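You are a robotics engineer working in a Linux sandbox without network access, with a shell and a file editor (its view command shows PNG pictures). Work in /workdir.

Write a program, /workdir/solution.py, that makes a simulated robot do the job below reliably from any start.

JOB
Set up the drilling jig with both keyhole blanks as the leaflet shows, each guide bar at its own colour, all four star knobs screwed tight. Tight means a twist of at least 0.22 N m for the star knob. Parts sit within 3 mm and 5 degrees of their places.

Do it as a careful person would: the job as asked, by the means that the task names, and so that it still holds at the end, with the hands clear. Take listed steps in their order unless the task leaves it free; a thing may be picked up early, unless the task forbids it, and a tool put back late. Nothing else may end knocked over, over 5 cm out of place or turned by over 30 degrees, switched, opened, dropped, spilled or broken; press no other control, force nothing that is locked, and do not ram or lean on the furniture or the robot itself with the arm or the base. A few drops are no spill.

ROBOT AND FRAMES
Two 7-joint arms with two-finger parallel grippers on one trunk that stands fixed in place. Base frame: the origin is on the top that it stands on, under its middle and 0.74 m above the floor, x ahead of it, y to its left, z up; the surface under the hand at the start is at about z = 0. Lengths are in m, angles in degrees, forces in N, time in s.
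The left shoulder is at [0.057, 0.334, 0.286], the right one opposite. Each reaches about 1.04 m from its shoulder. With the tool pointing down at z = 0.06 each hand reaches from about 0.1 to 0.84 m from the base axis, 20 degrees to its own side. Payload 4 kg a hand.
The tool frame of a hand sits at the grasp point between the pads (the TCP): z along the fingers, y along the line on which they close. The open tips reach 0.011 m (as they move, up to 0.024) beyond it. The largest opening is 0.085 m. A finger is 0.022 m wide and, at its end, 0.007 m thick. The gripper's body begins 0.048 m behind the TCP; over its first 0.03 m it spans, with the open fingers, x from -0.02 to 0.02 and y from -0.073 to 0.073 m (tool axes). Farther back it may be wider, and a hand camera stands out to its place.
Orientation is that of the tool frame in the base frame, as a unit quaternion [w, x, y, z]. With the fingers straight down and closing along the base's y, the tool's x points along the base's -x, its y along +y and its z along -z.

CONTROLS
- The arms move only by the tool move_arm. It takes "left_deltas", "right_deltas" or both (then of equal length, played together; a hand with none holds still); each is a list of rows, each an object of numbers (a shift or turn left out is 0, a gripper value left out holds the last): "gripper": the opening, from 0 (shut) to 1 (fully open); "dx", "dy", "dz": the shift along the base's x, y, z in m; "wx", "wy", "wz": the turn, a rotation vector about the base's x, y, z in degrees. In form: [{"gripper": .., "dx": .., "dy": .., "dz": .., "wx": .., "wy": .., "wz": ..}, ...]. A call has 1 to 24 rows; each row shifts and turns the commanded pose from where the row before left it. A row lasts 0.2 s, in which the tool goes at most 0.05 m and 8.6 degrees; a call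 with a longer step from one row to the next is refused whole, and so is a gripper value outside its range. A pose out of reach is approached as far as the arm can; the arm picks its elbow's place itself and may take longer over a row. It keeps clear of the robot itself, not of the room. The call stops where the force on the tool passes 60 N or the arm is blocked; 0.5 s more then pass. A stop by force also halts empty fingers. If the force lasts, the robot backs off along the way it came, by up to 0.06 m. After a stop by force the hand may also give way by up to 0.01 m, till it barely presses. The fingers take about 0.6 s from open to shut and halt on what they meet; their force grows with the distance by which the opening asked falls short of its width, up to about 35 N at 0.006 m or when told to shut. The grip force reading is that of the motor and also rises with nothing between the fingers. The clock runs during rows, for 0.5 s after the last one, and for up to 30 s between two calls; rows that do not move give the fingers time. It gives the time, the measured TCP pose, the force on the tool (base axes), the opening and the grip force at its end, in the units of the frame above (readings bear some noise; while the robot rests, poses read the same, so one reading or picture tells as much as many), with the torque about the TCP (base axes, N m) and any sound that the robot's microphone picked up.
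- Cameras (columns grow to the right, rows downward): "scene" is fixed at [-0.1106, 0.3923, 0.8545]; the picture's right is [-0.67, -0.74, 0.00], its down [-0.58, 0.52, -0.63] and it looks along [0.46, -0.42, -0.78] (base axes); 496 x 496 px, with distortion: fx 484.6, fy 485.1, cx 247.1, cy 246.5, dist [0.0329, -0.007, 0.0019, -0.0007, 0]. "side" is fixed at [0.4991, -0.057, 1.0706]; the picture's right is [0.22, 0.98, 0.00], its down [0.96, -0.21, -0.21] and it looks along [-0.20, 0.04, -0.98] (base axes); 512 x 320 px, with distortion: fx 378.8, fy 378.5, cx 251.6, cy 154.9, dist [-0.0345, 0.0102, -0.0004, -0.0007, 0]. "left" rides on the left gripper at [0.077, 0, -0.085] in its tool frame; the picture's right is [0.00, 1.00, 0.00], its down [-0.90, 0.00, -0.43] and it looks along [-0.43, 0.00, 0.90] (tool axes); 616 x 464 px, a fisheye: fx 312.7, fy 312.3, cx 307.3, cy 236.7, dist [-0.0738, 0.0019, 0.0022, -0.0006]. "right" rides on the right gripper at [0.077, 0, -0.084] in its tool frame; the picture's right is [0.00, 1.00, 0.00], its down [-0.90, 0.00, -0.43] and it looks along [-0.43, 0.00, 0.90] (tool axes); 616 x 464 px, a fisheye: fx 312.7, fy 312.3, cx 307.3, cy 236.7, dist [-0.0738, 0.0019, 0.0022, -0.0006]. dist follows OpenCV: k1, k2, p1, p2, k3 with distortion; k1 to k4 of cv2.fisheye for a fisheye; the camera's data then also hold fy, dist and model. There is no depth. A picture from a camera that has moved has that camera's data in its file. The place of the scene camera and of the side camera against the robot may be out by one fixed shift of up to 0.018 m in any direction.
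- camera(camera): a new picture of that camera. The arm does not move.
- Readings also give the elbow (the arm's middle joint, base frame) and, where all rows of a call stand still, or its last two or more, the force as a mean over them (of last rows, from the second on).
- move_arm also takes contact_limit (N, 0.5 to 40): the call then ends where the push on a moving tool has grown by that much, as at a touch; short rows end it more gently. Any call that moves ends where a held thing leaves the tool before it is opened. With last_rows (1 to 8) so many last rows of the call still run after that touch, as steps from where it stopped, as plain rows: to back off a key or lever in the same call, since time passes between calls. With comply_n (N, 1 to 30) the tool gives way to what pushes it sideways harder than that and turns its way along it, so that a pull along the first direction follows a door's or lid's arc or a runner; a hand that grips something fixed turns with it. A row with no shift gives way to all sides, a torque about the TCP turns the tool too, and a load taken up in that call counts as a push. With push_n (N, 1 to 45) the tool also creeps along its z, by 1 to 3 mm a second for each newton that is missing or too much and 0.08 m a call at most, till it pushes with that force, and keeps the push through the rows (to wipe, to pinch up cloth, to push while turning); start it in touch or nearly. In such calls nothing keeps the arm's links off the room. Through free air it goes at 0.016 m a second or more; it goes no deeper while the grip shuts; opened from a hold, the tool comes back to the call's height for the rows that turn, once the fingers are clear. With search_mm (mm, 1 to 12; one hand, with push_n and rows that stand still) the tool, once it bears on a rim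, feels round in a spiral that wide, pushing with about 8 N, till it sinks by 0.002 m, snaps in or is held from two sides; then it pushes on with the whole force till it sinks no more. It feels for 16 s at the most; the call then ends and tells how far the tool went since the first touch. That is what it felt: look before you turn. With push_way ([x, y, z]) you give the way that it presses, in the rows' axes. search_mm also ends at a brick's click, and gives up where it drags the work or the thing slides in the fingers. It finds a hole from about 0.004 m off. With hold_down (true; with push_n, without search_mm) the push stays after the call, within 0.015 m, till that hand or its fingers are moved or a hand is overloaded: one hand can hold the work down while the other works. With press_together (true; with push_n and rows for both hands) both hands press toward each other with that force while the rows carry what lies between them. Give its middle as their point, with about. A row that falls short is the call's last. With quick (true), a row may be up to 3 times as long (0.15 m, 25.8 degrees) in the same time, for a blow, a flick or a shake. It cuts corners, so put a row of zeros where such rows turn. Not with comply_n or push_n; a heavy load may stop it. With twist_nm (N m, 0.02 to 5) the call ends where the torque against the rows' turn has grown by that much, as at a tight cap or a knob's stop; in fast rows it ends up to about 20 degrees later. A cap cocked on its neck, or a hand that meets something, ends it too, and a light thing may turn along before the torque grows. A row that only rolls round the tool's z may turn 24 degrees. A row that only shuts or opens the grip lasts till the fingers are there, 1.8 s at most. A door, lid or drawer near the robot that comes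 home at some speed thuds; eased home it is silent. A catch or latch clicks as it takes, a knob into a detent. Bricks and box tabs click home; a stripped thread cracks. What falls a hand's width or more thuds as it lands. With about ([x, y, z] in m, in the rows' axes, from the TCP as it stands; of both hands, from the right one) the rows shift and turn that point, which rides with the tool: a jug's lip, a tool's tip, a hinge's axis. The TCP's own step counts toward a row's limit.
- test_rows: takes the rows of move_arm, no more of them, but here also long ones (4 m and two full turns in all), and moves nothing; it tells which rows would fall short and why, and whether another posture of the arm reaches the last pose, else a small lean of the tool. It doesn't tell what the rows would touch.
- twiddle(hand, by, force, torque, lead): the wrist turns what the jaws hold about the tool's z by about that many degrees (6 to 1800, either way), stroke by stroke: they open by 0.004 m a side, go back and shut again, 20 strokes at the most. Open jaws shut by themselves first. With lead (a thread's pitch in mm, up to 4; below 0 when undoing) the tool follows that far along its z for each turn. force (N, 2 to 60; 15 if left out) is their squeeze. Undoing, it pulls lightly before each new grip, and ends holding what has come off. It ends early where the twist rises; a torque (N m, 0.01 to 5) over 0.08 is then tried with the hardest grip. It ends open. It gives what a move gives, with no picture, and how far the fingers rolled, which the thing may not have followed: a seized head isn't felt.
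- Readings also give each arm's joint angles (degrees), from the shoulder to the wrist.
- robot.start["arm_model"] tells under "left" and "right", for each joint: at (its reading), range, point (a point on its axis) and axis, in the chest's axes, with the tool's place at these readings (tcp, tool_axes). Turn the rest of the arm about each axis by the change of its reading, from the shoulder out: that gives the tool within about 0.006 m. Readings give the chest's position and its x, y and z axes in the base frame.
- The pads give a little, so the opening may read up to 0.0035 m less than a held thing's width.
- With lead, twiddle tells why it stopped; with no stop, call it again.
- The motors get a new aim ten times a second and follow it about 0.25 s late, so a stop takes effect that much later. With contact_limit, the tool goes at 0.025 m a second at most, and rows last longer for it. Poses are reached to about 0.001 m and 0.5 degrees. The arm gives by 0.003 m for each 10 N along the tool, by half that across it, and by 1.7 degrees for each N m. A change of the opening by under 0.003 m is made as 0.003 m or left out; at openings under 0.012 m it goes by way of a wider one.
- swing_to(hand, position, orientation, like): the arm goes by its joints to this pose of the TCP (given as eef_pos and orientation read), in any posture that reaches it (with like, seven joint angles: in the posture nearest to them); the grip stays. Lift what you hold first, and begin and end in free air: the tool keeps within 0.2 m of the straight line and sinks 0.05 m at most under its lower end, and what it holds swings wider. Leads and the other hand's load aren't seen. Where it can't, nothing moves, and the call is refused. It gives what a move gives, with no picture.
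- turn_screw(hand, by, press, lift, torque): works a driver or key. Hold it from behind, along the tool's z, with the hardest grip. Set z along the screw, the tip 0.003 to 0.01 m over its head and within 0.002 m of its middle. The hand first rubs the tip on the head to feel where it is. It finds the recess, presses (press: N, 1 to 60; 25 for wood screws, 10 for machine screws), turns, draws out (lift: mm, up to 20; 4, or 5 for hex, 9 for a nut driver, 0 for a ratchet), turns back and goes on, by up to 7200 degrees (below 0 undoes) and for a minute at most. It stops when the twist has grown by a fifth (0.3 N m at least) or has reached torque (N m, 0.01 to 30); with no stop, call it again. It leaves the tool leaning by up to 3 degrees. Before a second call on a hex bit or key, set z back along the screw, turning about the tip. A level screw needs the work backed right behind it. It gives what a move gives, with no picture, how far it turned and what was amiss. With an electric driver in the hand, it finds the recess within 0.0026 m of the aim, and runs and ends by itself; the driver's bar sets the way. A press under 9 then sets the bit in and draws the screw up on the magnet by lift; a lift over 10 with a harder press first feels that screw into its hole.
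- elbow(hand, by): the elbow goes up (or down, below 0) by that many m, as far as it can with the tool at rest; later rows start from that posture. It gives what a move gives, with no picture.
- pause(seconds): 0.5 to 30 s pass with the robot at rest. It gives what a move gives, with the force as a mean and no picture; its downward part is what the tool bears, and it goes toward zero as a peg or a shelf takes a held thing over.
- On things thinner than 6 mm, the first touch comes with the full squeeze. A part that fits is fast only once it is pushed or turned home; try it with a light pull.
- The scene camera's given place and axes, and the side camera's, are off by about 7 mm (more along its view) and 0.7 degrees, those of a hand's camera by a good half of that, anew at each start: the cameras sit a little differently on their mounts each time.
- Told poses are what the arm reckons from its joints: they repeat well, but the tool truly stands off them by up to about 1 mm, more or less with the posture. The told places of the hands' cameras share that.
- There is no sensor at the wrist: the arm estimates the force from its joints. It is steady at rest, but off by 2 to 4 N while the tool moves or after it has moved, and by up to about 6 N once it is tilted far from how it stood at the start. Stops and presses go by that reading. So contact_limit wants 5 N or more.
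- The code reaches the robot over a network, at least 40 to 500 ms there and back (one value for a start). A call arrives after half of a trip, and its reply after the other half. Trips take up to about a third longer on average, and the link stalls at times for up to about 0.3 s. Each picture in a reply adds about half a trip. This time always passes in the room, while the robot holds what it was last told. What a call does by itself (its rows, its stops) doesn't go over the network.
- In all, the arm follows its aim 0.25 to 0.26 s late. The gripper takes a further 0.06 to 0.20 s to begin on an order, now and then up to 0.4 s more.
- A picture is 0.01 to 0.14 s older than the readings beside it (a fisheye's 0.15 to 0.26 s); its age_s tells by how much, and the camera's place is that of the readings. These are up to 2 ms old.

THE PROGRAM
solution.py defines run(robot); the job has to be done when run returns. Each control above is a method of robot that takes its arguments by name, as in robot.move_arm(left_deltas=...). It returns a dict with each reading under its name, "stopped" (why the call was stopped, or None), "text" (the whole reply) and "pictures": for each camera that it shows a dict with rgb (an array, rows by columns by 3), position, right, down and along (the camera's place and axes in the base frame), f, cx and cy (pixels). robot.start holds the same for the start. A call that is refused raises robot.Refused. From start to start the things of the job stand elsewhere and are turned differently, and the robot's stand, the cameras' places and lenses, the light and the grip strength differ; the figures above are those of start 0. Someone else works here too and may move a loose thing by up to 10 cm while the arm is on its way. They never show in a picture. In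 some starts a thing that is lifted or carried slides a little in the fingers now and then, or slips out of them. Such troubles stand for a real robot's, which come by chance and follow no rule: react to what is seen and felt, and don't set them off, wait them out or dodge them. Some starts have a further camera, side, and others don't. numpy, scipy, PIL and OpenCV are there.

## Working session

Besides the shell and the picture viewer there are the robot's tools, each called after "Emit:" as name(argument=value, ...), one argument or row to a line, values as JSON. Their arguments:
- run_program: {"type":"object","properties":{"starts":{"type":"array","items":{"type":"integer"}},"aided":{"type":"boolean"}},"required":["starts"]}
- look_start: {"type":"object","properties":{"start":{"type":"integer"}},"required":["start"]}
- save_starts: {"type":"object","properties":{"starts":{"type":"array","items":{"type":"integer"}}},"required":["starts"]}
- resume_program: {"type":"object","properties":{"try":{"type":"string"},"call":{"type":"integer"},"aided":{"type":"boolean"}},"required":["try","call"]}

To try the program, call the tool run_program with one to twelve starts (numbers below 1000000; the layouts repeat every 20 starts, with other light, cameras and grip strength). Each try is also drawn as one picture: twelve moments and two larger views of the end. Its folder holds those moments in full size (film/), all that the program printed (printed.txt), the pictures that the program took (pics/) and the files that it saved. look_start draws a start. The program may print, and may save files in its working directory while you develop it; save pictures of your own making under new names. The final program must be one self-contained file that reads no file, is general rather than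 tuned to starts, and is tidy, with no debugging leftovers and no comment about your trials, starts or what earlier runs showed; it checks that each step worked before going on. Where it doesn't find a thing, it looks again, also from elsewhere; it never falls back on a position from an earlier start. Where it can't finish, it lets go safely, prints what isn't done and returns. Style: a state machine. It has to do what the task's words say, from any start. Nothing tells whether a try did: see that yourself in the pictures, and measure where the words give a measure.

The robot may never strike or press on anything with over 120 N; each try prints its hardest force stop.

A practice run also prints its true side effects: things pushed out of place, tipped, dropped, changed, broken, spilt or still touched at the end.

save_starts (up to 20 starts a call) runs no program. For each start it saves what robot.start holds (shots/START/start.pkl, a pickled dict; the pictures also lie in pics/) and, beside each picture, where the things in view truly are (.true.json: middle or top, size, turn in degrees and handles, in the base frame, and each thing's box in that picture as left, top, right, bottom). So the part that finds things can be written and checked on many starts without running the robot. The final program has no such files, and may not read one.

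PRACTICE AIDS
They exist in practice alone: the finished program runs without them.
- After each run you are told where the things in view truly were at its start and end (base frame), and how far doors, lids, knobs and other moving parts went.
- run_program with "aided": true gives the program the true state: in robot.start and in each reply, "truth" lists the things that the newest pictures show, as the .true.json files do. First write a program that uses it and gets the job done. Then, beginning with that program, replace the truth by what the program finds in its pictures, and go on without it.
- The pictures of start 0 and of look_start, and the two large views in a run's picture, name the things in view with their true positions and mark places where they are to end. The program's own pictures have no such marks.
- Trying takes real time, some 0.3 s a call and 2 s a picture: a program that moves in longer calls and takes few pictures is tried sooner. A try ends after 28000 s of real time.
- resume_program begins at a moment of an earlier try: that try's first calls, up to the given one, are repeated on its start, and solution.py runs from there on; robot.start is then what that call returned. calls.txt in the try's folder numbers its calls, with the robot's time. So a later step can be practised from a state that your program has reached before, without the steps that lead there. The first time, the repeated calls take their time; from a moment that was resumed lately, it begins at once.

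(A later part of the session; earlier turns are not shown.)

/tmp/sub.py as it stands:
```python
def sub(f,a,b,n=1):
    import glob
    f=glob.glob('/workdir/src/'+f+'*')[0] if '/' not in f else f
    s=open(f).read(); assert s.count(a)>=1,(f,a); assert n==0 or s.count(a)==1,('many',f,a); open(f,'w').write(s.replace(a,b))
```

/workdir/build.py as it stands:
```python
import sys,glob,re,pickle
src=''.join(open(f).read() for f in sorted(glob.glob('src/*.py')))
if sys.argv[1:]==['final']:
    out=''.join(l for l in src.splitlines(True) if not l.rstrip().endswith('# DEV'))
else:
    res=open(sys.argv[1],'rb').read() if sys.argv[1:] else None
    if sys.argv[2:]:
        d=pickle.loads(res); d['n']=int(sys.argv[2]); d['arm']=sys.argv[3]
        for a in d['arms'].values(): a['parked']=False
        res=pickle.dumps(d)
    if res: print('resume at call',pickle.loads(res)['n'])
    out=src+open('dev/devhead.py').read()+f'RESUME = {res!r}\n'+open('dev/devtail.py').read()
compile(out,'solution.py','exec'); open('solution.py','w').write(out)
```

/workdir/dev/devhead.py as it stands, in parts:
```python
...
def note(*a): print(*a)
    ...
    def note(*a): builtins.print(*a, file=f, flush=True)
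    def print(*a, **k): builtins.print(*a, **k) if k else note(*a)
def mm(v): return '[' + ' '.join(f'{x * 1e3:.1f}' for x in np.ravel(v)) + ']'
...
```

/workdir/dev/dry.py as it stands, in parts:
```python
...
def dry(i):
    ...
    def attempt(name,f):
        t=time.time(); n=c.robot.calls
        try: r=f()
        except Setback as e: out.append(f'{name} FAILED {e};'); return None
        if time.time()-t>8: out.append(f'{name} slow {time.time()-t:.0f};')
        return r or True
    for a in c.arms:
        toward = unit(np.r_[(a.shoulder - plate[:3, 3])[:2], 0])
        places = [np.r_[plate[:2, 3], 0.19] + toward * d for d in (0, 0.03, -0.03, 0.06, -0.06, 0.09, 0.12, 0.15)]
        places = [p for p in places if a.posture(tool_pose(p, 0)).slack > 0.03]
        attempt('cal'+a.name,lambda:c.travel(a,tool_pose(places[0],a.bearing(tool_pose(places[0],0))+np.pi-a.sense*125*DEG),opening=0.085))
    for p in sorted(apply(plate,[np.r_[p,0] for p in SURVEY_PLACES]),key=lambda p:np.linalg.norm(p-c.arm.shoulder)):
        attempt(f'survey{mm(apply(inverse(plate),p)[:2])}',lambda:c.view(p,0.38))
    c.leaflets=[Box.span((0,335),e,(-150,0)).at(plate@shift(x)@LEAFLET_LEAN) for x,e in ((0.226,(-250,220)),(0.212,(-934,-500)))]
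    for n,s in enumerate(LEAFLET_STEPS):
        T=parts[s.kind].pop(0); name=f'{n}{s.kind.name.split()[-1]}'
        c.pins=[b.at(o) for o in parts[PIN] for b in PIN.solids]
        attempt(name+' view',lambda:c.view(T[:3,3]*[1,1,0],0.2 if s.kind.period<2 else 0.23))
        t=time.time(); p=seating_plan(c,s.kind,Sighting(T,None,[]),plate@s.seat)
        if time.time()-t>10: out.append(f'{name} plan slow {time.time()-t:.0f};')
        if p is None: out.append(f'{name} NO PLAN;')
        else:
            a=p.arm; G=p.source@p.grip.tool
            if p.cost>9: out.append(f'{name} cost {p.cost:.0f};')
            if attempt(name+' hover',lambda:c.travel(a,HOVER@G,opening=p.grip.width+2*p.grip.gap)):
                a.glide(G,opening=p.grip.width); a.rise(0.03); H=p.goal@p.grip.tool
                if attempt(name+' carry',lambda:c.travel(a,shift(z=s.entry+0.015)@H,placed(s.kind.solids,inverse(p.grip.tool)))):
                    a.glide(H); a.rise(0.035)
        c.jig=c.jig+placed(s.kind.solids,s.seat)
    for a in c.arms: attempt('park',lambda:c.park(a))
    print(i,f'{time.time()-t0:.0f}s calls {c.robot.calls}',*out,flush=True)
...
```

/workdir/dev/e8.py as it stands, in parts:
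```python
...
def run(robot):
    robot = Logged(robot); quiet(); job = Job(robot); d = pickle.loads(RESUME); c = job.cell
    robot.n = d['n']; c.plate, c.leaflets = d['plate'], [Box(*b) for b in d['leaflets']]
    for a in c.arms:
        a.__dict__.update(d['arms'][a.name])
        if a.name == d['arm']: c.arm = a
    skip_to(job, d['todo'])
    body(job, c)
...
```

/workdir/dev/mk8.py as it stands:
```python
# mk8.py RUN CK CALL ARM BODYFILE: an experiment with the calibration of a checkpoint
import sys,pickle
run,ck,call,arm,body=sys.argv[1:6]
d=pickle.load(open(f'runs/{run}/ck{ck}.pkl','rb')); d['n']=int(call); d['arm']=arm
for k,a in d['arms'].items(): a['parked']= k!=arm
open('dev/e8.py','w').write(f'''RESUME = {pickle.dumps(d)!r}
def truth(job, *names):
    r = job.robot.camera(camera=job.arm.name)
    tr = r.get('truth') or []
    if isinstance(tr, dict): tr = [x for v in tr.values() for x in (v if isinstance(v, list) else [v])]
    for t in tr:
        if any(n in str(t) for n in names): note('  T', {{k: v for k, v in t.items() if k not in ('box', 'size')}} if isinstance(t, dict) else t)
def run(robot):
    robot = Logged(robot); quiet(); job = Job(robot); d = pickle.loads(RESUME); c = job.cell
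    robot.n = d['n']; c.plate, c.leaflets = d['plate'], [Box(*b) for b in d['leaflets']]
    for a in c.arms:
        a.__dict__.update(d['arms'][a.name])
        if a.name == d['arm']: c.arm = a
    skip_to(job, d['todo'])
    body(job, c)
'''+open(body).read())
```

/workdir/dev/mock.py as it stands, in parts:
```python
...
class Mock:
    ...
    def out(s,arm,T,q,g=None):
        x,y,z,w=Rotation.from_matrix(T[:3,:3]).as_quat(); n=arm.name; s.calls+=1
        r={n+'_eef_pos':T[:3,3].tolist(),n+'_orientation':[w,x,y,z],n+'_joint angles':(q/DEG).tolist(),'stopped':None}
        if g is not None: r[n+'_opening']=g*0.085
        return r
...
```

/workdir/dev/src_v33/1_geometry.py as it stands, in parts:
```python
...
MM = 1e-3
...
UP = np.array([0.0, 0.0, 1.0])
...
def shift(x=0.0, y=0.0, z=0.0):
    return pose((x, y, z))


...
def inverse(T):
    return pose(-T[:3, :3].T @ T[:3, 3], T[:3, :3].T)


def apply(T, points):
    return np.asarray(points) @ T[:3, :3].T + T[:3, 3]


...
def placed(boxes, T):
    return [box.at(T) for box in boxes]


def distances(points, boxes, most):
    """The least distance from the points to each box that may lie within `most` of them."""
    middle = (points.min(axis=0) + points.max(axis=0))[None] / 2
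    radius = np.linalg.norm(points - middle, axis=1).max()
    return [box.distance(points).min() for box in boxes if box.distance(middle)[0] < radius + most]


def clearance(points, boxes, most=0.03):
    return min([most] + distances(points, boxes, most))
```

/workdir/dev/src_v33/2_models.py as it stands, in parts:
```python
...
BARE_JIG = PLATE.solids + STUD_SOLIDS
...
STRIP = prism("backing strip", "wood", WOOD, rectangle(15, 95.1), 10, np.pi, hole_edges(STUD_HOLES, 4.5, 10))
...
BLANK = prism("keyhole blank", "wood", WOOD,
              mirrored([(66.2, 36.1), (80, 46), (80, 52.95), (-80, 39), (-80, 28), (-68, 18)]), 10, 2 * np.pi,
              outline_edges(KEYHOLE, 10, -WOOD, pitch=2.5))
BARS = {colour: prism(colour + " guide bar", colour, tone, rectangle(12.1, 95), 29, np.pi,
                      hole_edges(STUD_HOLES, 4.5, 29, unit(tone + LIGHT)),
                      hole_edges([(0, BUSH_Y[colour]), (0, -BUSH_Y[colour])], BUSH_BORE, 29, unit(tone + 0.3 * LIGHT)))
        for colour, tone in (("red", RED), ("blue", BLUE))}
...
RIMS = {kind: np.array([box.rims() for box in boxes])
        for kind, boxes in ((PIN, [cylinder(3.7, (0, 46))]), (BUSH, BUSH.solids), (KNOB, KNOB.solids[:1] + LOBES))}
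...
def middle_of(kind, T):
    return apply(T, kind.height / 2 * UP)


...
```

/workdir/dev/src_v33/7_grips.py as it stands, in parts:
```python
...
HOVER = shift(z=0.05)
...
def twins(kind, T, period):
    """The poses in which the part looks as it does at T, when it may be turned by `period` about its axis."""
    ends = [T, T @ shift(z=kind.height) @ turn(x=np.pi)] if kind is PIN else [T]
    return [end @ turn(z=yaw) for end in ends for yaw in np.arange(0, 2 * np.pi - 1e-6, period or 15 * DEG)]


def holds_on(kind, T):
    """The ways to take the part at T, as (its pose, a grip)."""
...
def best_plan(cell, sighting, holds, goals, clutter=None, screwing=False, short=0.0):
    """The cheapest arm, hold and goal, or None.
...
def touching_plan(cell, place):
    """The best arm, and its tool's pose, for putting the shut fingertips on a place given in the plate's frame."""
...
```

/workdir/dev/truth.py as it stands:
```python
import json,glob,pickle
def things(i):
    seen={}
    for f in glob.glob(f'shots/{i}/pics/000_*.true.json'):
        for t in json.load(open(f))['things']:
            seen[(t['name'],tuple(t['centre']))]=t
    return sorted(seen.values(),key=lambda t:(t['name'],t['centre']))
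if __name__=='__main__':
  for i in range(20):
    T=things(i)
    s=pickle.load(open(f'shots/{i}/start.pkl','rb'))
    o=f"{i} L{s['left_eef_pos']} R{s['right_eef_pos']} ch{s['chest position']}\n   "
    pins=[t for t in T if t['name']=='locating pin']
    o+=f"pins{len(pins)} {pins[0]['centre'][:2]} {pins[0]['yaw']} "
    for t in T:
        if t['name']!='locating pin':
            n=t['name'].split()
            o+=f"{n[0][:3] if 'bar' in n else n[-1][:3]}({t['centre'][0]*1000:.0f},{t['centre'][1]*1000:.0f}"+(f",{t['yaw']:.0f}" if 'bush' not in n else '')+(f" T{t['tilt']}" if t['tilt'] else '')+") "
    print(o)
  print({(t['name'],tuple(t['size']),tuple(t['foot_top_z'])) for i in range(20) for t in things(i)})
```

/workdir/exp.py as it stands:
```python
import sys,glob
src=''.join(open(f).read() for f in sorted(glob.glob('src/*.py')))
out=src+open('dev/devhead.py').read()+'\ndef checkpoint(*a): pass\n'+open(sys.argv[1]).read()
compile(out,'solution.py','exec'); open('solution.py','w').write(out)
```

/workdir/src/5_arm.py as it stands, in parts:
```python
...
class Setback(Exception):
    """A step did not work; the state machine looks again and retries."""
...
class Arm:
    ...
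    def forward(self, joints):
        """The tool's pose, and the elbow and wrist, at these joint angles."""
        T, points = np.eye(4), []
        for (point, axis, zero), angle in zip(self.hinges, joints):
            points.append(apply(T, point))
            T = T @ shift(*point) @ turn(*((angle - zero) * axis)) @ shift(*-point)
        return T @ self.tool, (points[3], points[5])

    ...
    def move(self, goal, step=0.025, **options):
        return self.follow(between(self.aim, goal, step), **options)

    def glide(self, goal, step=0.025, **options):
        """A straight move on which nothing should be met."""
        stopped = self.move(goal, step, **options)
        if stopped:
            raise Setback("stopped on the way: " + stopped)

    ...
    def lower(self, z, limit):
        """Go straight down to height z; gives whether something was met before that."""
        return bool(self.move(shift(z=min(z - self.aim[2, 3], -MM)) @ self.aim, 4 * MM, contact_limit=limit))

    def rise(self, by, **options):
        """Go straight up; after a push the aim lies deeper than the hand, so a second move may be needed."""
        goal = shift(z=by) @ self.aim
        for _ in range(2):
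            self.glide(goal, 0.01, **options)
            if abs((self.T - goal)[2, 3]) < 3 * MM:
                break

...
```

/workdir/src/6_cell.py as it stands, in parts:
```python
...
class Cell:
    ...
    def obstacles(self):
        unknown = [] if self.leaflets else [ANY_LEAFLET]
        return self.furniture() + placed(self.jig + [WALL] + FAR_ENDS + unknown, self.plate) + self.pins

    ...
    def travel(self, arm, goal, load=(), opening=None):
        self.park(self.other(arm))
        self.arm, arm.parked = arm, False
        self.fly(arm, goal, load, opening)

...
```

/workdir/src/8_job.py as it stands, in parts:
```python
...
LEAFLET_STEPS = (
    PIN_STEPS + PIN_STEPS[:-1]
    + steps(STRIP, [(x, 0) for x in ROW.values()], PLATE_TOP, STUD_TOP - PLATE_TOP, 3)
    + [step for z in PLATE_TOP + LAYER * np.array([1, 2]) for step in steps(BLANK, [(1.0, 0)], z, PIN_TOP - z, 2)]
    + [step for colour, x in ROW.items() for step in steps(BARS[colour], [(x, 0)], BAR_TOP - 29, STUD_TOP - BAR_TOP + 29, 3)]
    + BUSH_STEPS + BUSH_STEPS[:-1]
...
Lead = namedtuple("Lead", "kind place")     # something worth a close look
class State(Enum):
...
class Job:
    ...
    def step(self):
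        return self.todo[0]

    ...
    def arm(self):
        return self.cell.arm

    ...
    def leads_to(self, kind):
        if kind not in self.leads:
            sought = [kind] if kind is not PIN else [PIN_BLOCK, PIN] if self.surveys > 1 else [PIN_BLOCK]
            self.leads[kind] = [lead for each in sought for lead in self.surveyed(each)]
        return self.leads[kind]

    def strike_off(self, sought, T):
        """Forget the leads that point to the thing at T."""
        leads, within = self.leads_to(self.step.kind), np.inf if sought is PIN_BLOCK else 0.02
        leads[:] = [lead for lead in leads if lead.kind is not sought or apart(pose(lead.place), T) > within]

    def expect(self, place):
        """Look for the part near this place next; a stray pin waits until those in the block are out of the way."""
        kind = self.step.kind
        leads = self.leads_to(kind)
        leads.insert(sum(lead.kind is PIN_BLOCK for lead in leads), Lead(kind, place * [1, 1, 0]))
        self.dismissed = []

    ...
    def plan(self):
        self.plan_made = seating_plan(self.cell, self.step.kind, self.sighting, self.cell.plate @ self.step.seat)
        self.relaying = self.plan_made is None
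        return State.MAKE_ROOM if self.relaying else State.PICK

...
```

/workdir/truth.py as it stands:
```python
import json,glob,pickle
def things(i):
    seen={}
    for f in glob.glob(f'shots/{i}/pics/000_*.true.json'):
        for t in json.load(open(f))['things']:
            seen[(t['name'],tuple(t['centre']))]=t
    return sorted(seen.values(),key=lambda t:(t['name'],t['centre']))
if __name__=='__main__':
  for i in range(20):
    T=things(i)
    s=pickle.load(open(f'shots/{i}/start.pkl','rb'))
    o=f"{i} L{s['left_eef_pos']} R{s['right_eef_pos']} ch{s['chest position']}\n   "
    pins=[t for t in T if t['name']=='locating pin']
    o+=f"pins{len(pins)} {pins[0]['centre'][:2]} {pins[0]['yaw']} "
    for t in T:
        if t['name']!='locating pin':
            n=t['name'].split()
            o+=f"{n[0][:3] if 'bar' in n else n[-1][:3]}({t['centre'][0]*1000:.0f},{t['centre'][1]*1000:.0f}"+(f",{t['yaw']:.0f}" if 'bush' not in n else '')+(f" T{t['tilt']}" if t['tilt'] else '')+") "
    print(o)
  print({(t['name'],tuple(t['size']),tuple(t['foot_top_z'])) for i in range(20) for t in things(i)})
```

```bash
cd /workdir; grep -h "stopped on the way" runs/02[1-9]*/notes.txt runs/03*/notes.txt | grep -v "held thing" | cut -c1-150 | sort | uniq -c; grep -l "blocked" runs/*/notes.txt; python3 - <<'E'
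s=open('dev/dry.py').read()
s=s.replace('''    for n,s in enumerate(LEAFLET_STEPS):
''','''    done=[]
    def book(): c.jig=BARE_JIG+[b for s in done for b in placed(s.kind.solids,s.seat)]
    def feel(s):
        a,T=touching_plan(c,apply(s.seat,s.kind.height*UP)); c.travel(a,shift(z=0.017)@T,opening=0.0); a.glide(T); a.rise(0.025)
        if T[2,2]>-0.999: out.append(f'{s.kind.name} tilted feel;')
    for n,s in enumerate(LEAFLET_STEPS):
        if any(s is o for o in done):
            done[:]=[o for o in done if o is not s]; book(); attempt(f'{n} refeel',lambda:feel(s)); done.append(s); book(); continue
''').replace('''        c.jig=c.jig+placed(s.kind.solids,s.seat)
''','''        if s.kind not in (STRIP,BLANK): attempt(name+' feel',lambda:feel(s))
        done.append(s); book()
''')
open('dev/dry.py','w').write(s)
E
(timeout 560 python3 dev/dry.py 6 0 2 4 8 10 12 14 16 18 > /tmp/d1.txt 2>&1 & timeout 560 python3 dev/dry.py 1 3 5 7 9 11 13 15 17 19 > /tmp/d2.txt 2>&1; wait); cat /tmp/d1.txt /tmp/d2.txt | cut -c1-300
```

```text
      1 drop 100.01831027226028 stopped on the way: stopped in row 2 (left hand): the arm was blocked; the commanded pose is now the measured one
      1 drop 100.0275041822266 stopped on the way: stopped in row 12 (left hand): the arm was blocked; the commanded pose is now the measured one
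      1 drop 100.05325615530658 stopped on the way: stopped in row 4 (left hand): the arm was blocked (forearm on something outside); the commanded pose is no
      3 looking from elsewhere: stopped on the way: stopped (right hand): the arm was blocked (forearm on something outside); the commanded pose is now the me
runs/019_start25/notes.txt
runs/019_start26/notes.txt
runs/019_start28/notes.txt
runs/019_start30/notes.txt
runs/024_start66/notes.txt
runs/028_start70/notes.txt
runs/029_start86/notes.txt
runs/033_start106/notes.txt
6 59s calls 436 26knob NO PLAN;
0 60s calls 425
2 49s calls 420
4 55s calls 431
8 91s calls 454 locating pin tilted feel; locating pin tilted feel; locating pin tilted feel; locating pin tilted feel; blue guide bar tilted feel; 19bush plan slow 12; drill bush tilted feel; drill bush tilted feel; drill bush tilted feel; 27knob NO PLAN; drill bush tilted feel; drill bush tilted f
10 65s calls 436 18bush plan slow 11;
12 46s calls 428
14 66s calls 438
16 49s calls 423
1 65s calls 429
3 63s calls 434
5 53s calls 420
7 63s calls 402 locating pin tilted feel; 11strip NO PLAN; 20bush NO PLAN;
9 52s calls 410
11 51s calls 407 20bush NO PLAN;
13 48s calls 434
15 44s calls 417
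17 48s calls 413
19 57s calls 423
```

```bash
cd /workdir; grep -c FAILED /tmp/d1.txt /tmp/d2.txt; grep -h blocked runs/019_start{25,28,30}/notes.txt | cut -c1-170; cat > dev/t46.py <<'E'
import sys;sys.path.insert(0,'dev')
import dry,mock
from lib import *
old=mock.Mock.out; worst=[0]
def out(s,arm,T,q,g=None):
    worst[0]=max(worst[0],apply(inverse(s.cell.plate),arm.forward(q)[1][0])[0]); return old(s,arm,T,q,g)
mock.Mock.out=out
for i in map(int,sys.argv[1:]): worst[0]=-1; dry.dry(i); print('elbow',worst[0])
E
python3 dev/t46.py 6 & python3 dev/t46.py 18; wait; python3 build.py
```

```text
/tmp/d1.txt:0
/tmp/d2.txt:0
LINE_UP: stopped on the way: stopped in row 2 (right hand): the arm was blocked; the commanded pose is now the measured one
LINE_UP: stopped on the way: stopped in row 3 (right hand): the arm was blocked; the commanded pose is now the measured one
SET_DOWN: stopped on the way: stopped in row 5 (right hand): the arm was blocked; the commanded pose is now the measured one
SET_DOWN: stopped on the way: stopped in row 6 (right hand): the arm was blocked; the commanded pose is now the measured one
LINE_UP: stopped on the way: stopped in row 2 (right hand): the arm was blocked; the commanded pose is now the measured one
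SET_DOWN: stopped on the way: stopped in row 3 (right hand): the arm was blocked; the commanded pose is now the measured one
SET_DOWN: stopped on the way: stopped in row 2 (right hand): the arm was blocked; the commanded pose is now the measured one
SET_DOWN: stopped on the way: stopped in row 6 (right hand): the arm was blocked; the commanded pose is now the measured one
SET_DOWN: stopped on the way: stopped in row 2 (right hand): the arm was blocked; the commanded pose is now the measured one
SET_DOWN: stopped on the way: stopped in row 3 (right hand): the arm was blocked; the commanded pose is now the measured one
SET_DOWN: stopped on the way: stopped in row 5 (right hand): the arm was blocked; the commanded pose is now the measured one
SET_DOWN: stopped on the way: stopped in row 3 (right hand): the arm was blocked; the commanded pose is now the measured one
6 52s calls 436 26knob NO PLAN;
elbow 0.320816709896621
18 58s calls 413 locating pin tilted feel; 12strip cost 11; 20bush cost 12;
elbow 0.07699740708070552
```

Emit:
run_program(
  starts=[126,132,136,128,133,138,139,121,122,127,131,125],
)

```text
start 126: the simulator could not run this start; take another

start 132: the simulator could not run this start; take another

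start 136: the simulator could not run this start; take another

start 128: the simulator could not run this start; take another

start 133: the program ran to its end; ended at 1135 s after 577 calls; force stops 0; side effects: none; picture: runs/037_start133/film.png
truly, at the start (base frame, m): locating pin middle [0.462, 0.211, 0.028], turned -90.0 degrees; locating pin middle [0.462, 0.175, 0.028], turned -90.0 degrees; locating pin middle [0.462, 0.139, 0.028], turned -90.0 degrees; locating pin middle [0.498, 0.211, 0.028], turned -90.0 degrees; locating pin middle [0.498, 0.175, 0.028], turned -90.0 degrees; locating pin middle [0.498, 0.139, 0.028], turned -90.0 degrees; backing strip middle [0.17, -0.174, 0.005], turned -138.0 degrees; keyhole blank middle [0.3, 0.283, 0.023], turned -90.0 degrees; blue guide bar middle [0.335, -0.142, 0.014], turned -92.0 degrees; drill bush middle [0.171, 0.134, 0.011], turned 43.0 degrees; drill bush middle [0.431, 0.134, 0.011], turned 137.0 degrees; backing strip middle [0.287, -0.135, 0.005], turned -91.0 degrees; keyhole blank middle [0.3, 0.407, 0.023], turned 90.0 degrees; red guide bar middle [0.382, -0.151, 0.014], turned -90.0 degrees; drill bush middle [0.488, 0.329, 0.011], turned 100.0 degrees; drill bush middle [0.456, 0.08, 0.011], turned -137.0 degrees
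truly, at the end (base frame, m): locating pin middle [0.244, 0.136, 0.028], turned -119.0 degrees; locating pin middle [0.386, 0.09, 0.028], turned -105.0 degrees; locating pin middle [0.386, 0.148, 0.028], turned -29.0 degrees; locating pin middle [0.386, 0.033, 0.028], turned -121.0 degrees; locating pin middle [0.242, 0.09, 0.028], turned -119.0 degrees; locating pin middle [0.244, 0.045, 0.028], turned -119.0 degrees; backing strip middle [0.267, 0.09, 0.023], turned -90.0 degrees; keyhole blank middle [0.315, 0.091, 0.033], turned -90.0 degrees; blue guide bar middle [0.346, -0.171, 0.014], turned -92.0 degrees; drill bush middle [0.171, 0.134, 0.011], turned 43.0 degrees; drill bush middle [0.431, 0.134, 0.011], turned 137.0 degrees; backing strip middle [0.362, 0.089, 0.023], turned -90.0 degrees; keyhole blank middle [0.316, 0.09, 0.042], turned -90.0 degrees; red guide bar middle [0.382, -0.151, 0.014], turned -90.0 degrees; drill bush middle [0.488, 0.329, 0.011], turned 100.0 degrees; drill bush middle [0.456, 0.08, 0.011], turned -137.0 degrees
left 10 cpu 303

start 138: the simulator could not run this start; take another

start 139: the simulator could not run this start; take another

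start 121: the simulator could not run this start; take another

start 122: the program ran to its end; ended at 2569 s after 739 calls; force stops 0; side effects: none; picture: runs/037_start122/film.png
truly, at the start (base frame, m): locating pin middle [0.462, 0.211, 0.028], turned -90.0 degrees; locating pin middle [0.462, 0.175, 0.028], turned -90.0 degrees; locating pin middle [0.462, 0.139, 0.028], turned -90.0 degrees; locating pin middle [0.498, 0.211, 0.028], turned -90.0 degrees; locating pin middle [0.498, 0.175, 0.028], turned -90.0 degrees; locating pin middle [0.498, 0.139, 0.028], turned -90.0 degrees; backing strip middle [0.242, -0.192, 0.005], turned 78.0 degrees; keyhole blank middle [0.3, 0.283, 0.023], turned -90.0 degrees; blue guide bar middle [0.326, -0.197, 0.014], turned -78.0 degrees; drill bush middle [0.261, -0.055, 0.011], turned -104.0 degrees; drill bush middle [0.371, -0.036, 0.011], turned -130.0 degrees; backing strip middle [0.075, -0.17, 0.005], turned 132.0 degrees; keyhole blank middle [0.3, 0.407, 0.023], turned 90.0 degrees; red guide bar middle [0.399, -0.158, 0.014], turned -84.0 degrees; drill bush middle [0.171, -0.04, 0.011], turned 67.0 degrees; drill bush middle [0.436, 0.333, 0.011], turned -113.0 degrees
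truly, at the end (base frame, m): locating pin middle [0.244, 0.045, 0.028], turned -120.0 degrees; locating pin middle [0.244, 0.136, 0.028], turned -119.0 degrees; locating pin middle [0.386, 0.033, 0.028], turned -104.0 degrees; locating pin middle [0.386, 0.147, 0.028], turned -30.0 degrees; locating pin middle [0.387, 0.09, 0.028], turned -99.0 degrees; locating pin middle [0.242, 0.09, 0.028], turned -119.0 degrees; backing strip middle [0.362, 0.09, 0.023], turned 90.0 degrees; keyhole blank middle [0.315, 0.091, 0.033], turned -91.0 degrees; blue guide bar middle [0.267, 0.089, 0.042], turned -90.0 degrees; drill bush middle [0.361, 0.134, 0.058], turned -71.0 degrees; drill bush middle [0.362, 0.044, 0.058], turned -120.0 degrees; backing strip middle [0.268, 0.09, 0.023], turned 90.0 degrees; keyhole blank middle [0.318, 0.089, 0.042], turned -90.0 degrees; red guide bar middle [0.361, 0.09, 0.042], turned -90.0 degrees; drill bush middle [0.267, 0.126, 0.058], turned 121.0 degrees; drill bush middle [0.268, 0.052, 0.058], turned -169.0 degrees
left 0 cpu 373

start 127: the simulator could not run this start; take another

start 131: the simulator could not run this start; take another

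start 125: the simulator could not run this start; take another
```

```bash
cd /workdir; free -m; df -h /workdir /tmp | cat; for d in runs/037*; do echo "$d $(ls $d | wc -l) $(stat -c %y $d/log.txt 2>/dev/null | cut -c12-19) $(tail -1 $d/log.txt 2>/dev/null| cut -c1-50) | $(tail -1 $d/notes.txt 2>/dev/null | cut -c1-60) | $(tail -1 $d/printed.txt 2>/dev/null| cut -c1-100)"; done; sed -n '/== 9 /,$p' runs/037_start133/notes.txt | cut -c1-150 | head -70
```

```text
               total        used        free      shared  buff/cache   available
Mem:            3984         279        3760          13         137        3704
Swap:              0           0           0
Filesystem      Size  Used Avail Use% Mounted on
/dev/vda        252G  1.9G   80G   3% /
/dev/vda        252G  1.9G   80G   3% /
runs/037_start121 7 23:01:41 81 camera left |    plan left cost 0.0 grip [-0.0 0.0 52.1][0.0 -0.0 0.0] | 
runs/037_start122 30 00:10:24 739 t=2568.8 move_arm {'left_deltas': '1rows dx=0. |    felt -0.4 | left 0 cpu 373
runs/037_start125 7 23:01:40 73 camera left |    plan left cost 0.2 grip [-0.0 0.0 52.1][0.0 -0.0 0.0] | 
runs/037_start126 7 23:00:34 74 camera left | == 0 locating pin call 74 | 
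runs/037_start127 7 23:01:12 72 camera right |    plan right cost 0.0 grip [-0.0 0.0 52.1][0.0 -0.0 0.0] | 
runs/037_start128 7 23:00:26 67 camera left | == 0 locating pin call 67 | 
runs/037_start131 7 23:01:15 72 camera right |    plan right cost 0.1 grip [-0.0 0.0 52.1][0.0 -0.0 0.0] | 
runs/037_start132 7 23:00:28 70 camera right | == 0 locating pin call 70 | 
runs/037_start133 20 23:46:10 577 t=1135.0 move_arm {'left_deltas': '1rows dx=0. | Not done: red guide bar, blue guide bar, drill bush, drill b | left 10 cpu 303
runs/037_start136 7 23:00:52 74 camera left | == 0 locating pin call 74 | 
runs/037_start138 7 23:01:45 77 camera right |    plan right cost 0.0 grip [-0.0 0.0 52.1][0.0 -0.0 0.0] | 
runs/037_start139 8 23:01:22 95 camera right |    plan right cost 0.0 grip [-0.0 0.0 52.1][0.0 -0.0 0.0] | 
== 9 keyhole blank call 326
   keyhole blank [299.6 407.6 17.0][0.0 0.0 -179.7] 0.99 167
   plan left cost 4.1 grip [-5.9 -27.4 28.8][-0.4 -10.0 -5.0]
   again [-1.7 1.1 0.3][0.0 0.1 -0.3] 0.97 134
   gripped 36.1 off [-0.1 -0.3 -0.3][-0.1 0.0 0.1]
   at seat [-1.1 -0.2 0.3] 0.92 159 open 36.1 call 351
   held [-0.1 -0.5 -0.8][0.2 -0.4 0.5] 0.91 0.88 0.82 85
   down [-0.3 -0.2 0.1] [0.1 0.2 -0.1] F [-0.8 -1.4  4.2]
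   check [-0.0 -0.1 -0.3][-0.0 -0.1 -0.2] 0.93 134
== 10 red guide bar call 359
   red guide bar [382.6 -151.5 -0.4][-0.0 0.0 179.8] 1.00 202
MAKE_ROOM: no hand can take the red guide bar from where it is
   recover call 363 at [436.8 -127.8 131.2][-2.4 12.0 22.9] open 85.1
   red guide bar [383.1 -151.4 -0.5][0.0 0.0 -0.2] 1.00 202
   red guide bar [382.9 -151.5 -0.5][0.0 0.0 -0.2] 0.98 202
no red guide bar is known of; looking over the table again
   red guide bar [382.6 -151.6 -0.2][0.0 0.0 -0.2] 0.97 202
MAKE_ROOM: no hand can take the red guide bar from where it is
   recover call 412 at [364.8 -98.3 131.1][-11.6 8.0 107.5] open 85.1
   red guide bar [382.6 -151.4 -0.1][0.0 -0.0 -0.2] 0.98 193
   red guide bar [382.7 -151.3 -0.1][0.0 0.0 179.8] 0.97 202
no red guide bar is known of; looking over the table again
   red guide bar [382.4 -151.5 -0.3][-0.0 0.0 -0.2] 1.00 202
MAKE_ROOM: no hand can take the red guide bar from where it is
   recover call 465 at [356.1 -103.0 131.2][-12.5 7.2 119.2] open 85.1
   red guide bar [382.6 -151.5 -0.1][0.0 0.0 -0.2] 1.00 202
   red guide bar [382.5 -151.5 -0.2][0.0 0.1 179.8] 1.00 202
no red guide bar is known of; looking over the table again
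   red guide bar [381.7 -150.0 -0.6][0.0 0.0 179.9] 0.98 202
MAKE_ROOM: no hand can take the red guide bar from where it is
   recover call 523 at [326.1 -141.4 130.7][-17.1 2.0 167.8] open 85.1
   red guide bar [381.7 -150.1 -0.7][0.0 -0.0 179.9] 0.98 202
   red guide bar [381.8 -149.9 -0.9][0.0 0.0 180.0] 0.97 202
no red guide bar is known of; looking over the table again
Not done: red guide bar, blue guide bar, drill bush, drill bush, drill bush, drill bush, star knob, star knob, star knob, star knob
```

```bash
cd /workdir; sed -n 150,240p src/4_finding.py; sed -n 126,250p src/3_picture.py | grep -n "class \|def "
```

```text
def measure_askew(kind, picture, T, blockers):
    """The same for one whose height and tilt aren't known; so much freedom counts against the fit."""
    spread = [6 * MM, 6 * MM, 8 * MM, 0.1, 0.1 if kind is BLANK else 0.01, 0.1]
    fit = picture.fit(kind.edges, T, spread, (12, 9, 6, 4, 2, 2), blockers)
    return fit._replace(score=fit.score - 0.06)


def hole_offset(picture, T, radius, blockers):
    """How far the mouth of a hole lies from T; nothing if too little of it shows."""
    fit = picture.fit(hole_edges([(0, 0)], radius, 0), T, [1.5 * MM] * 2 + [1e-5] * 4, (5, 3, 2), blockers)
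    note(f"   hole {mm((fit.pose - T)[:3, 3])} {fit.score:.2f} {fit.count}")  # DEV
    return (fit.pose - T)[:3, 3] * (fit.score > 0.6)


def find_pins(picture, block):
    """The pins that stand in the block: their tops are not wooden."""
    poses = [block @ shift(x * MM, y * MM, PIN_FOOT * MM) for x, y in PIN_SEATS]
    return [T for T in poses if shows_pin(picture, T)]


def shows_pin(picture, T):
    top = apply(T, np.c_[circle(1.5 * MM, corners=8), np.full(8, PIN.height)])
    return picture.shows(top).all() and picture.share("wood", top) < 0.5


def least_fit(kind, T):
    """The score that a find must reach; on top of other things, much looks a little like a small part."""
    return max(LEAST_FIT[kind], 0.68 * (level_of(kind, T) > 2 * MM)) if kind in RIMS else 0.6


def examine(kind, picture, place, screens, within, aloft=False):
    """The exact poses of the loose things of a kind that a close picture shows round a place, the likeliest first."""
    here = pose(place)
    grid = Grid(place, within + 0.02, MM) if kind in RIMS else Grid(place, within + 0.07, 2 * MM)
    hits = [T for _, T in spot(kind, picture, grid, screens, LEAST_PATCH.get(kind, 0.5), aloft)[:8]]
    if kind in RIMS:    # a pin on end shows no bright bar, and much else does: there the place and the best match come first
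        hits = [here] + hits if kind is PIN else sorted(hits, key=lambda T: apart(T, here))
        fits = (locate(kind, [picture], T[:3, 3], screens) for T in hits)
    else:
        hits += [T @ turn(z=np.pi) for T in hits]
        fits = [measure(kind, picture, T, 6 * MM, screens) for T in hits]
        fits += [measure_askew(kind, picture, T, screens) for T in hits if aloft]
        fits = sorted((fit for fit in fits if fit.count > 0.25 * len(kind.edges.points)
                       and clearance(apply(fit.pose, [(kind.height - 4.5 * MM) * UP]), screens) > 0),
                      key=lambda fit: apart(fit.pose, here) - 0.3 * fit.score)
    for fit in fits:
        if (kind is not KNOB or within > 0.1) and fit.score > 0.55 and (kind in RIMS or fit is fits[0]): note(f"   {kind.name} {show(fit.pose)} {fit.score:.2f} {fit.count}")  # DEV
        if fit.score > least_fit(kind, fit.pose):
            yield fit.pose


class Clutter:
    """Low things on the table: for each sort, where on a grid they stand and how high they are."""

    def __init__(self, grid, sorts):
        self.grid = grid
        self.sorts = [((ndimage.distance_transform_edt(~np.pad(taken, 1, constant_values=True)) - 0.5) * grid.pitch, top)
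                      for taken, top in sorts]

    def distances(self, points):
        """The least distance from the points to each sort of thing."""
        index = ((points[:, :2] - self.grid.corner) / self.grid.pitch + 1).T
        return [np.hypot(np.maximum(ndimage.map_coordinates(gaps, index, order=1, mode="nearest"), 0),
                         np.maximum(points[:, 2] - top, 0)).min() for gaps, top in self.sorts]


# Colour class: two heights between which such things have upright sides, and their top.
CLUTTER_HEIGHTS = {"wood": (1, 10, 19), "red": (20, 29, 29), "blue": (20, 29, 29), "gold": (8, 15, 21)}


def clutter_round(picture, centre, known, level=0.0):
    """The coloured things round a place, other than those in the `known` boxes, and what the picture doesn't show.

    A `level` above the table is that of the wood on which something lies there.
    """
    grid, known = Grid(centre, 0.2, 1.25 * MM), [box.grown(MM) for box in known]
    sorts = [(~picture.shows(grid.points(0.01)), LOW_THINGS)]
    for colour, (low, high, top) in CLUTTER_HEIGHTS.items():
        laid = [grid.lay(picture, z * MM, colour, blockers=known) for z in (low, high)]
        taken = np.all([(share > 0.5) & seen for share, seen in laid], axis=0)
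        sorts.append((ndimage.binary_opening(taken, np.ones((3, 3))), level if colour == "wood" and level > 5 * MM else top * MM))
    return Clutter(grid, sorts)


def not_bare(picture, known):
    """All that a picture doesn't show to be bare mat."""
    grid = Grid(picture.eye, 0.3, 2.5 * MM)
    mat, seen = grid.lay(picture, 0.0, "mat", blockers=known)
    return Clutter(grid, [(ndimage.binary_opening(mat < 0.5, np.ones((2, 2))) | ~seen, LOW_THINGS)])
7:    def find_edges(self, edges, T, reach, blockers=()):
29:    def misfit(self, marks, T):
33:    def fit(self, edges, start, spread, reaches=(7, 4, 2, 2), blockers=(), frame=None):
41:        def moved(by):
61:class Grid:
64:    def __init__(self, centre, half, pitch):
70:    def points(self, z):
73:    def heights(self, boxes):
78:    def lay(self, picture, z, *colours, blockers=()):
84:    def stencil(self, outlines, yaw, half):
93:    def match(self, layers, yaws):
110:    def peaks(self, score, yaw, least, spacing):
121:def signed(share, seen):
```

View /workdir/runs/037_start133/film.png

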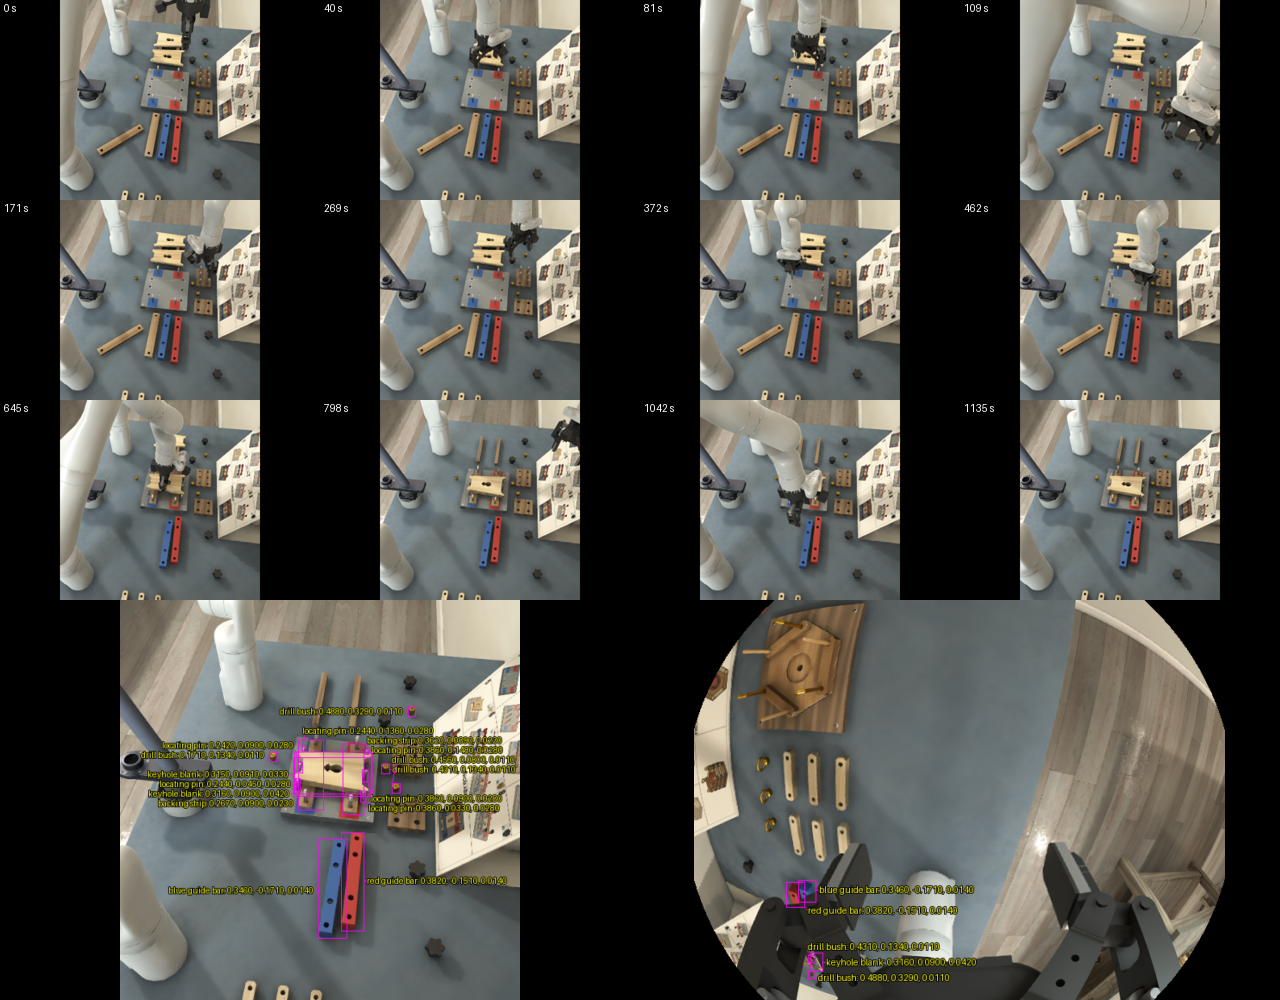

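```bash
cd /workdir; grep -n "def clearance\|def distances\|def apart" -A6 src/1_geometry.py | head -40; python3 - <<'E'
import sys,re; sys.path.insert(0,'dev')
from sub import sub
sub('7','''def free_spots(''','''def can_take(cell, kind, sighting):
    """A plan that does no more than take the part where it is, or None."""
    return best_plan(cell, sighting, holds_on(kind, sighting.pose), twins(kind, sighting.pose, kind.period), sighting.clutter)


def way_out(cell, kind, sighting):
    """A clear way along which to drag a long part that is hemmed in to where it can be taken, or None."""
    T, boxes = sighting.pose, cell.obstacles() + sighting.neighbours
    foot = apply(T, kind.edges.points * [1, 1, 0.3])

    def rooms(way):
        return np.array([clearance(foot + way, boxes)] + sighting.clutter.distances(foot + way))

    needed, options = np.minimum(rooms(0) - 1.5 * MM, 4 * MM), []
    for across, along in itertools.product((0, 15, -15, 30, -30), (0, 50, -50, 100, -100)):
        way = T[:3, :3] @ [across * MM, along * MM, 0] * [1, 1, 0]
        if way.any() and all((rooms(share * way) >= needed).all() for share in np.linspace(0.1, 1, 10)):
            if plan := can_take(cell, kind, sighting._replace(pose=shift(*way) @ T)):
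                options.append((plan.cost + 60 * np.linalg.norm(way), way))
    return min(options, key=lambda option: option[0])[1] if options else None


def free_spots(''')
sub('8','''        if best_plan(self.cell, self.sighting, holds_on(kind, T), twins(kind, T, kind.period), self.sighting.clutter):
''','''        if can_take(self.cell, kind, self.sighting):
''')
sub('8','''                    return State.PICK
        leads = self.leads_to(kind)
        leads[:] = leads[1:] + leads[:1]
        self.dismissed += [middle_of(kind, T)] * (len(leads) > 1)
        raise Setback(f"no hand can take the {kind.name} from where it is")
''','''                    return State.PICK
        return State.PASS_OVER if kind in RIMS or kind is BLANK else State.DRAG

    def drag(self):
        """Put the shut fingertips on a long part that is hemmed in, and draw it away from its neighbours."""
        kind, cell, T = self.step.kind, self.cell, self.sighting.pose
        way = way_out(cell, kind, self.sighting)
        if way is None:
            return State.PASS_OVER
        arm, touch = touching_plan(cell, apply(inverse(cell.plate) @ T, kind.height * UP))
        cell.travel(arm, HOVER @ touch, opening=0.0)
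        arm.lower(touch[2, 3] - 4 * MM, 6)
        if abs((arm.T - touch)[2, 3]) > 2.5 * MM:
            raise Setback(f"the {kind.name} isn't where it was")
        arm.move(shift(*way) @ arm.aim, 3 * MM, push_n=7, push_way=[0, 0, -1])
        note(f"   dragged {mm(way)} {mm((arm.T - touch)[:3, 3])} F {arm.force}")  # DEV
        arm.rise(0.05)
        self.strike_off(kind, T)
        self.expect(T[:3, 3] + way)
        self.setbacks += 1
        return State.FIND

    def pass_over(self):
        """Try another part of the same kind first, if there is one."""
        kind = self.step.kind
        leads = self.leads_to(kind)
        leads[:] = leads[1:] + leads[:1]
        self.dismissed += [middle_of(kind, self.sighting.pose)] * (len(leads) > 1)
        raise Setback(f"no hand can take the {kind.name} from where it is")
''')
sub('8','''    MAKE_ROOM = auto()
''','''    MAKE_ROOM = auto()
    DRAG = auto()
    PASS_OVER = auto()
''')
E
cat > dev/b2.py <<'E'
def body(job, c):
    job.todo = job.todo[:2]
    job.surveys = 1
    job.leads = {BARS['red']: [Lead(BARS['red'], np.array([0.382, -0.151, 0]))], BARS['blue']: [Lead(BARS['blue'], np.array([0.346, -0.171, 0]))]}
    job.run(State.NEXT_STEP)
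E
python3 dev/mk8.py 037_start133 10 359 left dev/b2.py; python3 exp.py dev/e8.py
```

```text
74:def apart(A, B):
75-    """The level distance between two poses."""
76-    return np.hypot(*(A[:2, 3] - B[:2, 3]))
77-
78-
79-def unit(v):
80-    return v / (np.linalg.norm(v, axis=-1, keepdims=True) + 1e-12)
--
149:def distances(points, boxes, most):
150-    """The least distance from the points to each box that may lie within `most` of them."""
151-    middle = (points.min(axis=0) + points.max(axis=0))[None] / 2
152-    radius = np.linalg.norm(points - middle, axis=1).max()
153-    return [box.distance(points).min() for box in boxes if box.distance(middle)[0] < radius + most]
154-
155-
156:def clearance(points, boxes, most=0.03):
157-    return min([most] + distances(points, boxes, most))
158-
```

Emit:
resume_program(
  try="runs/037_start133",
  call=359,
)

```text
start 133: the program ran to its end; ended at 932 s after 104 calls; force stops 0; side effects: none; picture: runs/038_start133/film.png
truly, at the start (base frame, m): locating pin middle [0.462, 0.211, 0.028], turned -90.0 degrees; locating pin middle [0.462, 0.175, 0.028], turned -90.0 degrees; locating pin middle [0.462, 0.139, 0.028], turned -90.0 degrees; locating pin middle [0.498, 0.211, 0.028], turned -90.0 degrees; locating pin middle [0.498, 0.175, 0.028], turned -90.0 degrees; locating pin middle [0.498, 0.139, 0.028], turned -90.0 degrees; backing strip middle [0.17, -0.174, 0.005], turned -138.0 degrees; keyhole blank middle [0.3, 0.283, 0.023], turned -90.0 degrees; blue guide bar middle [0.335, -0.142, 0.014], turned -92.0 degrees; drill bush middle [0.171, 0.134, 0.011], turned 43.0 degrees; drill bush middle [0.431, 0.134, 0.011], turned 137.0 degrees; backing strip middle [0.287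, -0.135, 0.005], turned -91.0 degrees; keyhole blank middle [0.3, 0.407, 0.023], turned 90.0 degrees; red guide bar middle [0.382, -0.151, 0.014], turned -90.0 degrees; drill bush middle [0.488, 0.329, 0.011], turned 100.0 degrees; drill bush middle [0.456, 0.08, 0.011], turned -137.0 degrees
truly, at the end (base frame, m): locating pin middle [0.244, 0.136, 0.028], turned -117.0 degrees; locating pin middle [0.386, 0.09, 0.028], turned -87.0 degrees; locating pin middle [0.386, 0.147, 0.028], turned -29.0 degrees; locating pin middle [0.386, 0.032, 0.028], turned -121.0 degrees; locating pin middle [0.242, 0.09, 0.028], turned -119.0 degrees; locating pin middle [0.244, 0.045, 0.028], turned -119.0 degrees; backing strip middle [0.267, 0.09, 0.023], turned -90.0 degrees; keyhole blank middle [0.316, 0.092, 0.033], turned -90.0 degrees; blue guide bar middle [0.268, 0.091, 0.043], turned -90.0 degrees; drill bush middle [0.171, 0.134, 0.011], turned 43.0 degrees; drill bush middle [0.431, 0.134, 0.011], turned 137.0 degrees; backing strip middle [0.361, 0.091, 0.023], turned -90.0 degrees; keyhole blank middle [0.316, 0.091, 0.042], turned -90.0 degrees; red guide bar middle [0.361, 0.09, 0.043], turned -90.0 degrees; drill bush middle [0.488, 0.329, 0.011], turned 100.0 degrees; drill bush middle [0.456, 0.08, 0.011], turned -137.0 degrees
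```

```bash
cd /workdir; cat runs/038_start133/notes.txt | cut -c1-160; echo; sed -n '/== 10 /,$p' runs/037_start122/notes.txt | grep -E "==|felt|pressed|^[A-Z]" | cut -c1-60 | tr '\n' '|' | sed 's/   //g'
```

```text
== 10 red guide bar call 359
   red guide bar [382.9 -151.6 -0.4][0.0 0.0 -0.1] 0.97 202
   dragged [15.0 -0.0 -0.0] [14.4 -2.0 -0.1] F [-3.1 -0.1  6.1]
   red guide bar [396.7 -153.3 -0.5][0.0 -0.0 174.3] 1.00 202
   plan left cost 2.9 grip [-0.0 -22.0 44.7][-0.0 -0.0 -90.0]
   again [0.5 0.0 0.2][0.0 0.0 -0.0] 0.98 202
   gripped 24.1 off [-0.3 -0.1 1.0][-0.1 -0.2 -0.2]
   at seat [-0.4 0.2 0.0] 0.99 154 open 24.1 call 387
   held [-0.1 0.1 0.2][-0.0 -0.2 0.1] 0.78 0.82 0.71 172
   down [-0.3 0.2 0.0] [0.8 1.5 14.1] F [-1.4  2.2 -0.2]
   down [0.1 0.3 0.0] [0.8 1.2 13.7] F [-0.9  0.7 -0.1]
   searched [-0.9 -0.1 1.2] [-0.8 1.2 -1.3] F [ -0.3 -11.6   5.3]
   down [-0.9 -0.1 1.2] [-0.8 1.2 -1.3] F [ -0.7 -11.2   7.6]
   check [-1.1 1.3 -0.4][0.0 0.0 0.0] 0.78 158
   felt -0.4
== 11 blue guide bar call 400
   blue guide bar [346.6 -171.6 -0.3][-0.0 0.1 178.0] 0.86 202
   plan left cost 2.7 grip [-0.0 -22.0 44.7][-0.0 -0.0 -90.0]
   again [-0.0 0.1 0.0][0.0 0.0 -0.0] 0.93 202
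   gripped 24.1 off [-0.1 0.1 0.8][-0.1 0.0 -0.1]
PICK: stopped on the way: stopped in row 6 (left hand): the held thing left the tool; the commanded pose is now the measured one
   recover call 413 at [347.6 -149.5 87.3][0.0 0.1 88.1] open 0.0
   blue guide bar [351.2 -171.3 -0.1][-0.0 -0.0 -4.8] 0.88 202
   plan left cost 2.7 grip [-0.0 -22.0 44.7][0.0 -0.0 90.0]
   again [-0.2 -0.3 -0.2][-0.1 -0.0 0.0] 0.89 202
   gripped 24.1 off [-0.2 -0.0 0.3][-0.0 -0.0 0.3]
PICK: stopped on the way: stopped in row 5 (left hand): the held thing left the tool; the commanded pose is now the measured one
   recover call 427 at [348.7 -193.6 86.9][-0.1 0.1 85.5] open 0.0
   blue guide bar [347.7 -170.6 -0.2][-0.0 0.0 166.5] 0.89 202
   plan left cost 2.7 grip [-0.0 22.0 44.7][-0.0 -0.0 -90.0]
   again [0.1 -0.0 -0.1][0.1 0.0 0.0] 0.92 202
   gripped 24.1 off [0.4 -0.1 0.4][0.1 0.1 0.1]
   at seat [-0.4 0.3 0.4] 0.99 135 open 24.1 call 446
   held [0.4 0.0 0.5][-0.0 -0.5 -0.1] 0.81 0.41 0.64 140
   down [0.2 -0.1 -0.1] [0.6 -0.9 14.3] F [-1.2 -0.6 -2.2]
   down [0.2 -0.1 0.1] [0.5 -0.9 14.2] F [-1.7 -0.1  2.4]
   searched [0.9 0.1 0.6] [-0.2 0.2 -0.7] F [-1.2  0.   1.3]
   down [0.6 0.1 0.6] [-0.5 -0.0 -0.7] F [-1.5 -0.6 -1.6]
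   check [0.2 1.1 -0.8][0.0 -0.0 0.1] 0.86 152
   felt -0.1

== 10 red guide bar call 355|felt -0.2|== 11 blue guide bar call 381|felt 0.1|== 12 drill bush call 408|felt 3.6|pressed [-0.0 0.3 -0.6]|felt -0.0|== 13 drill bush call 443|felt -0.3|== 14 drill bush call 468|PICK: the fingers didn't close on the drill bush|felt 0.2|== 15 drill bush call 531|felt 4.1|pressed [-0.4 -0.1 -0.2]|felt -0.0|== 16 drill bush call 573|felt -0.0|== 16 drill bush call 577|felt -0.2|== 16 drill bush call 581|felt -0.1|== 16 star knob call 585|START_THREAD: the thread hasn't caught|felt 0.7|== 17 star knob call 627|felt 0.7|== 18 star knob call 656|felt 0.8|== 19 star knob call 685|felt 0.7|== 20 drill bush call 715|felt -0.3|== 20 drill bush call 719|felt -0.6|== 20 drill bush call 724|felt -0.3|== 20 drill bush call 729|felt -0.4|
```

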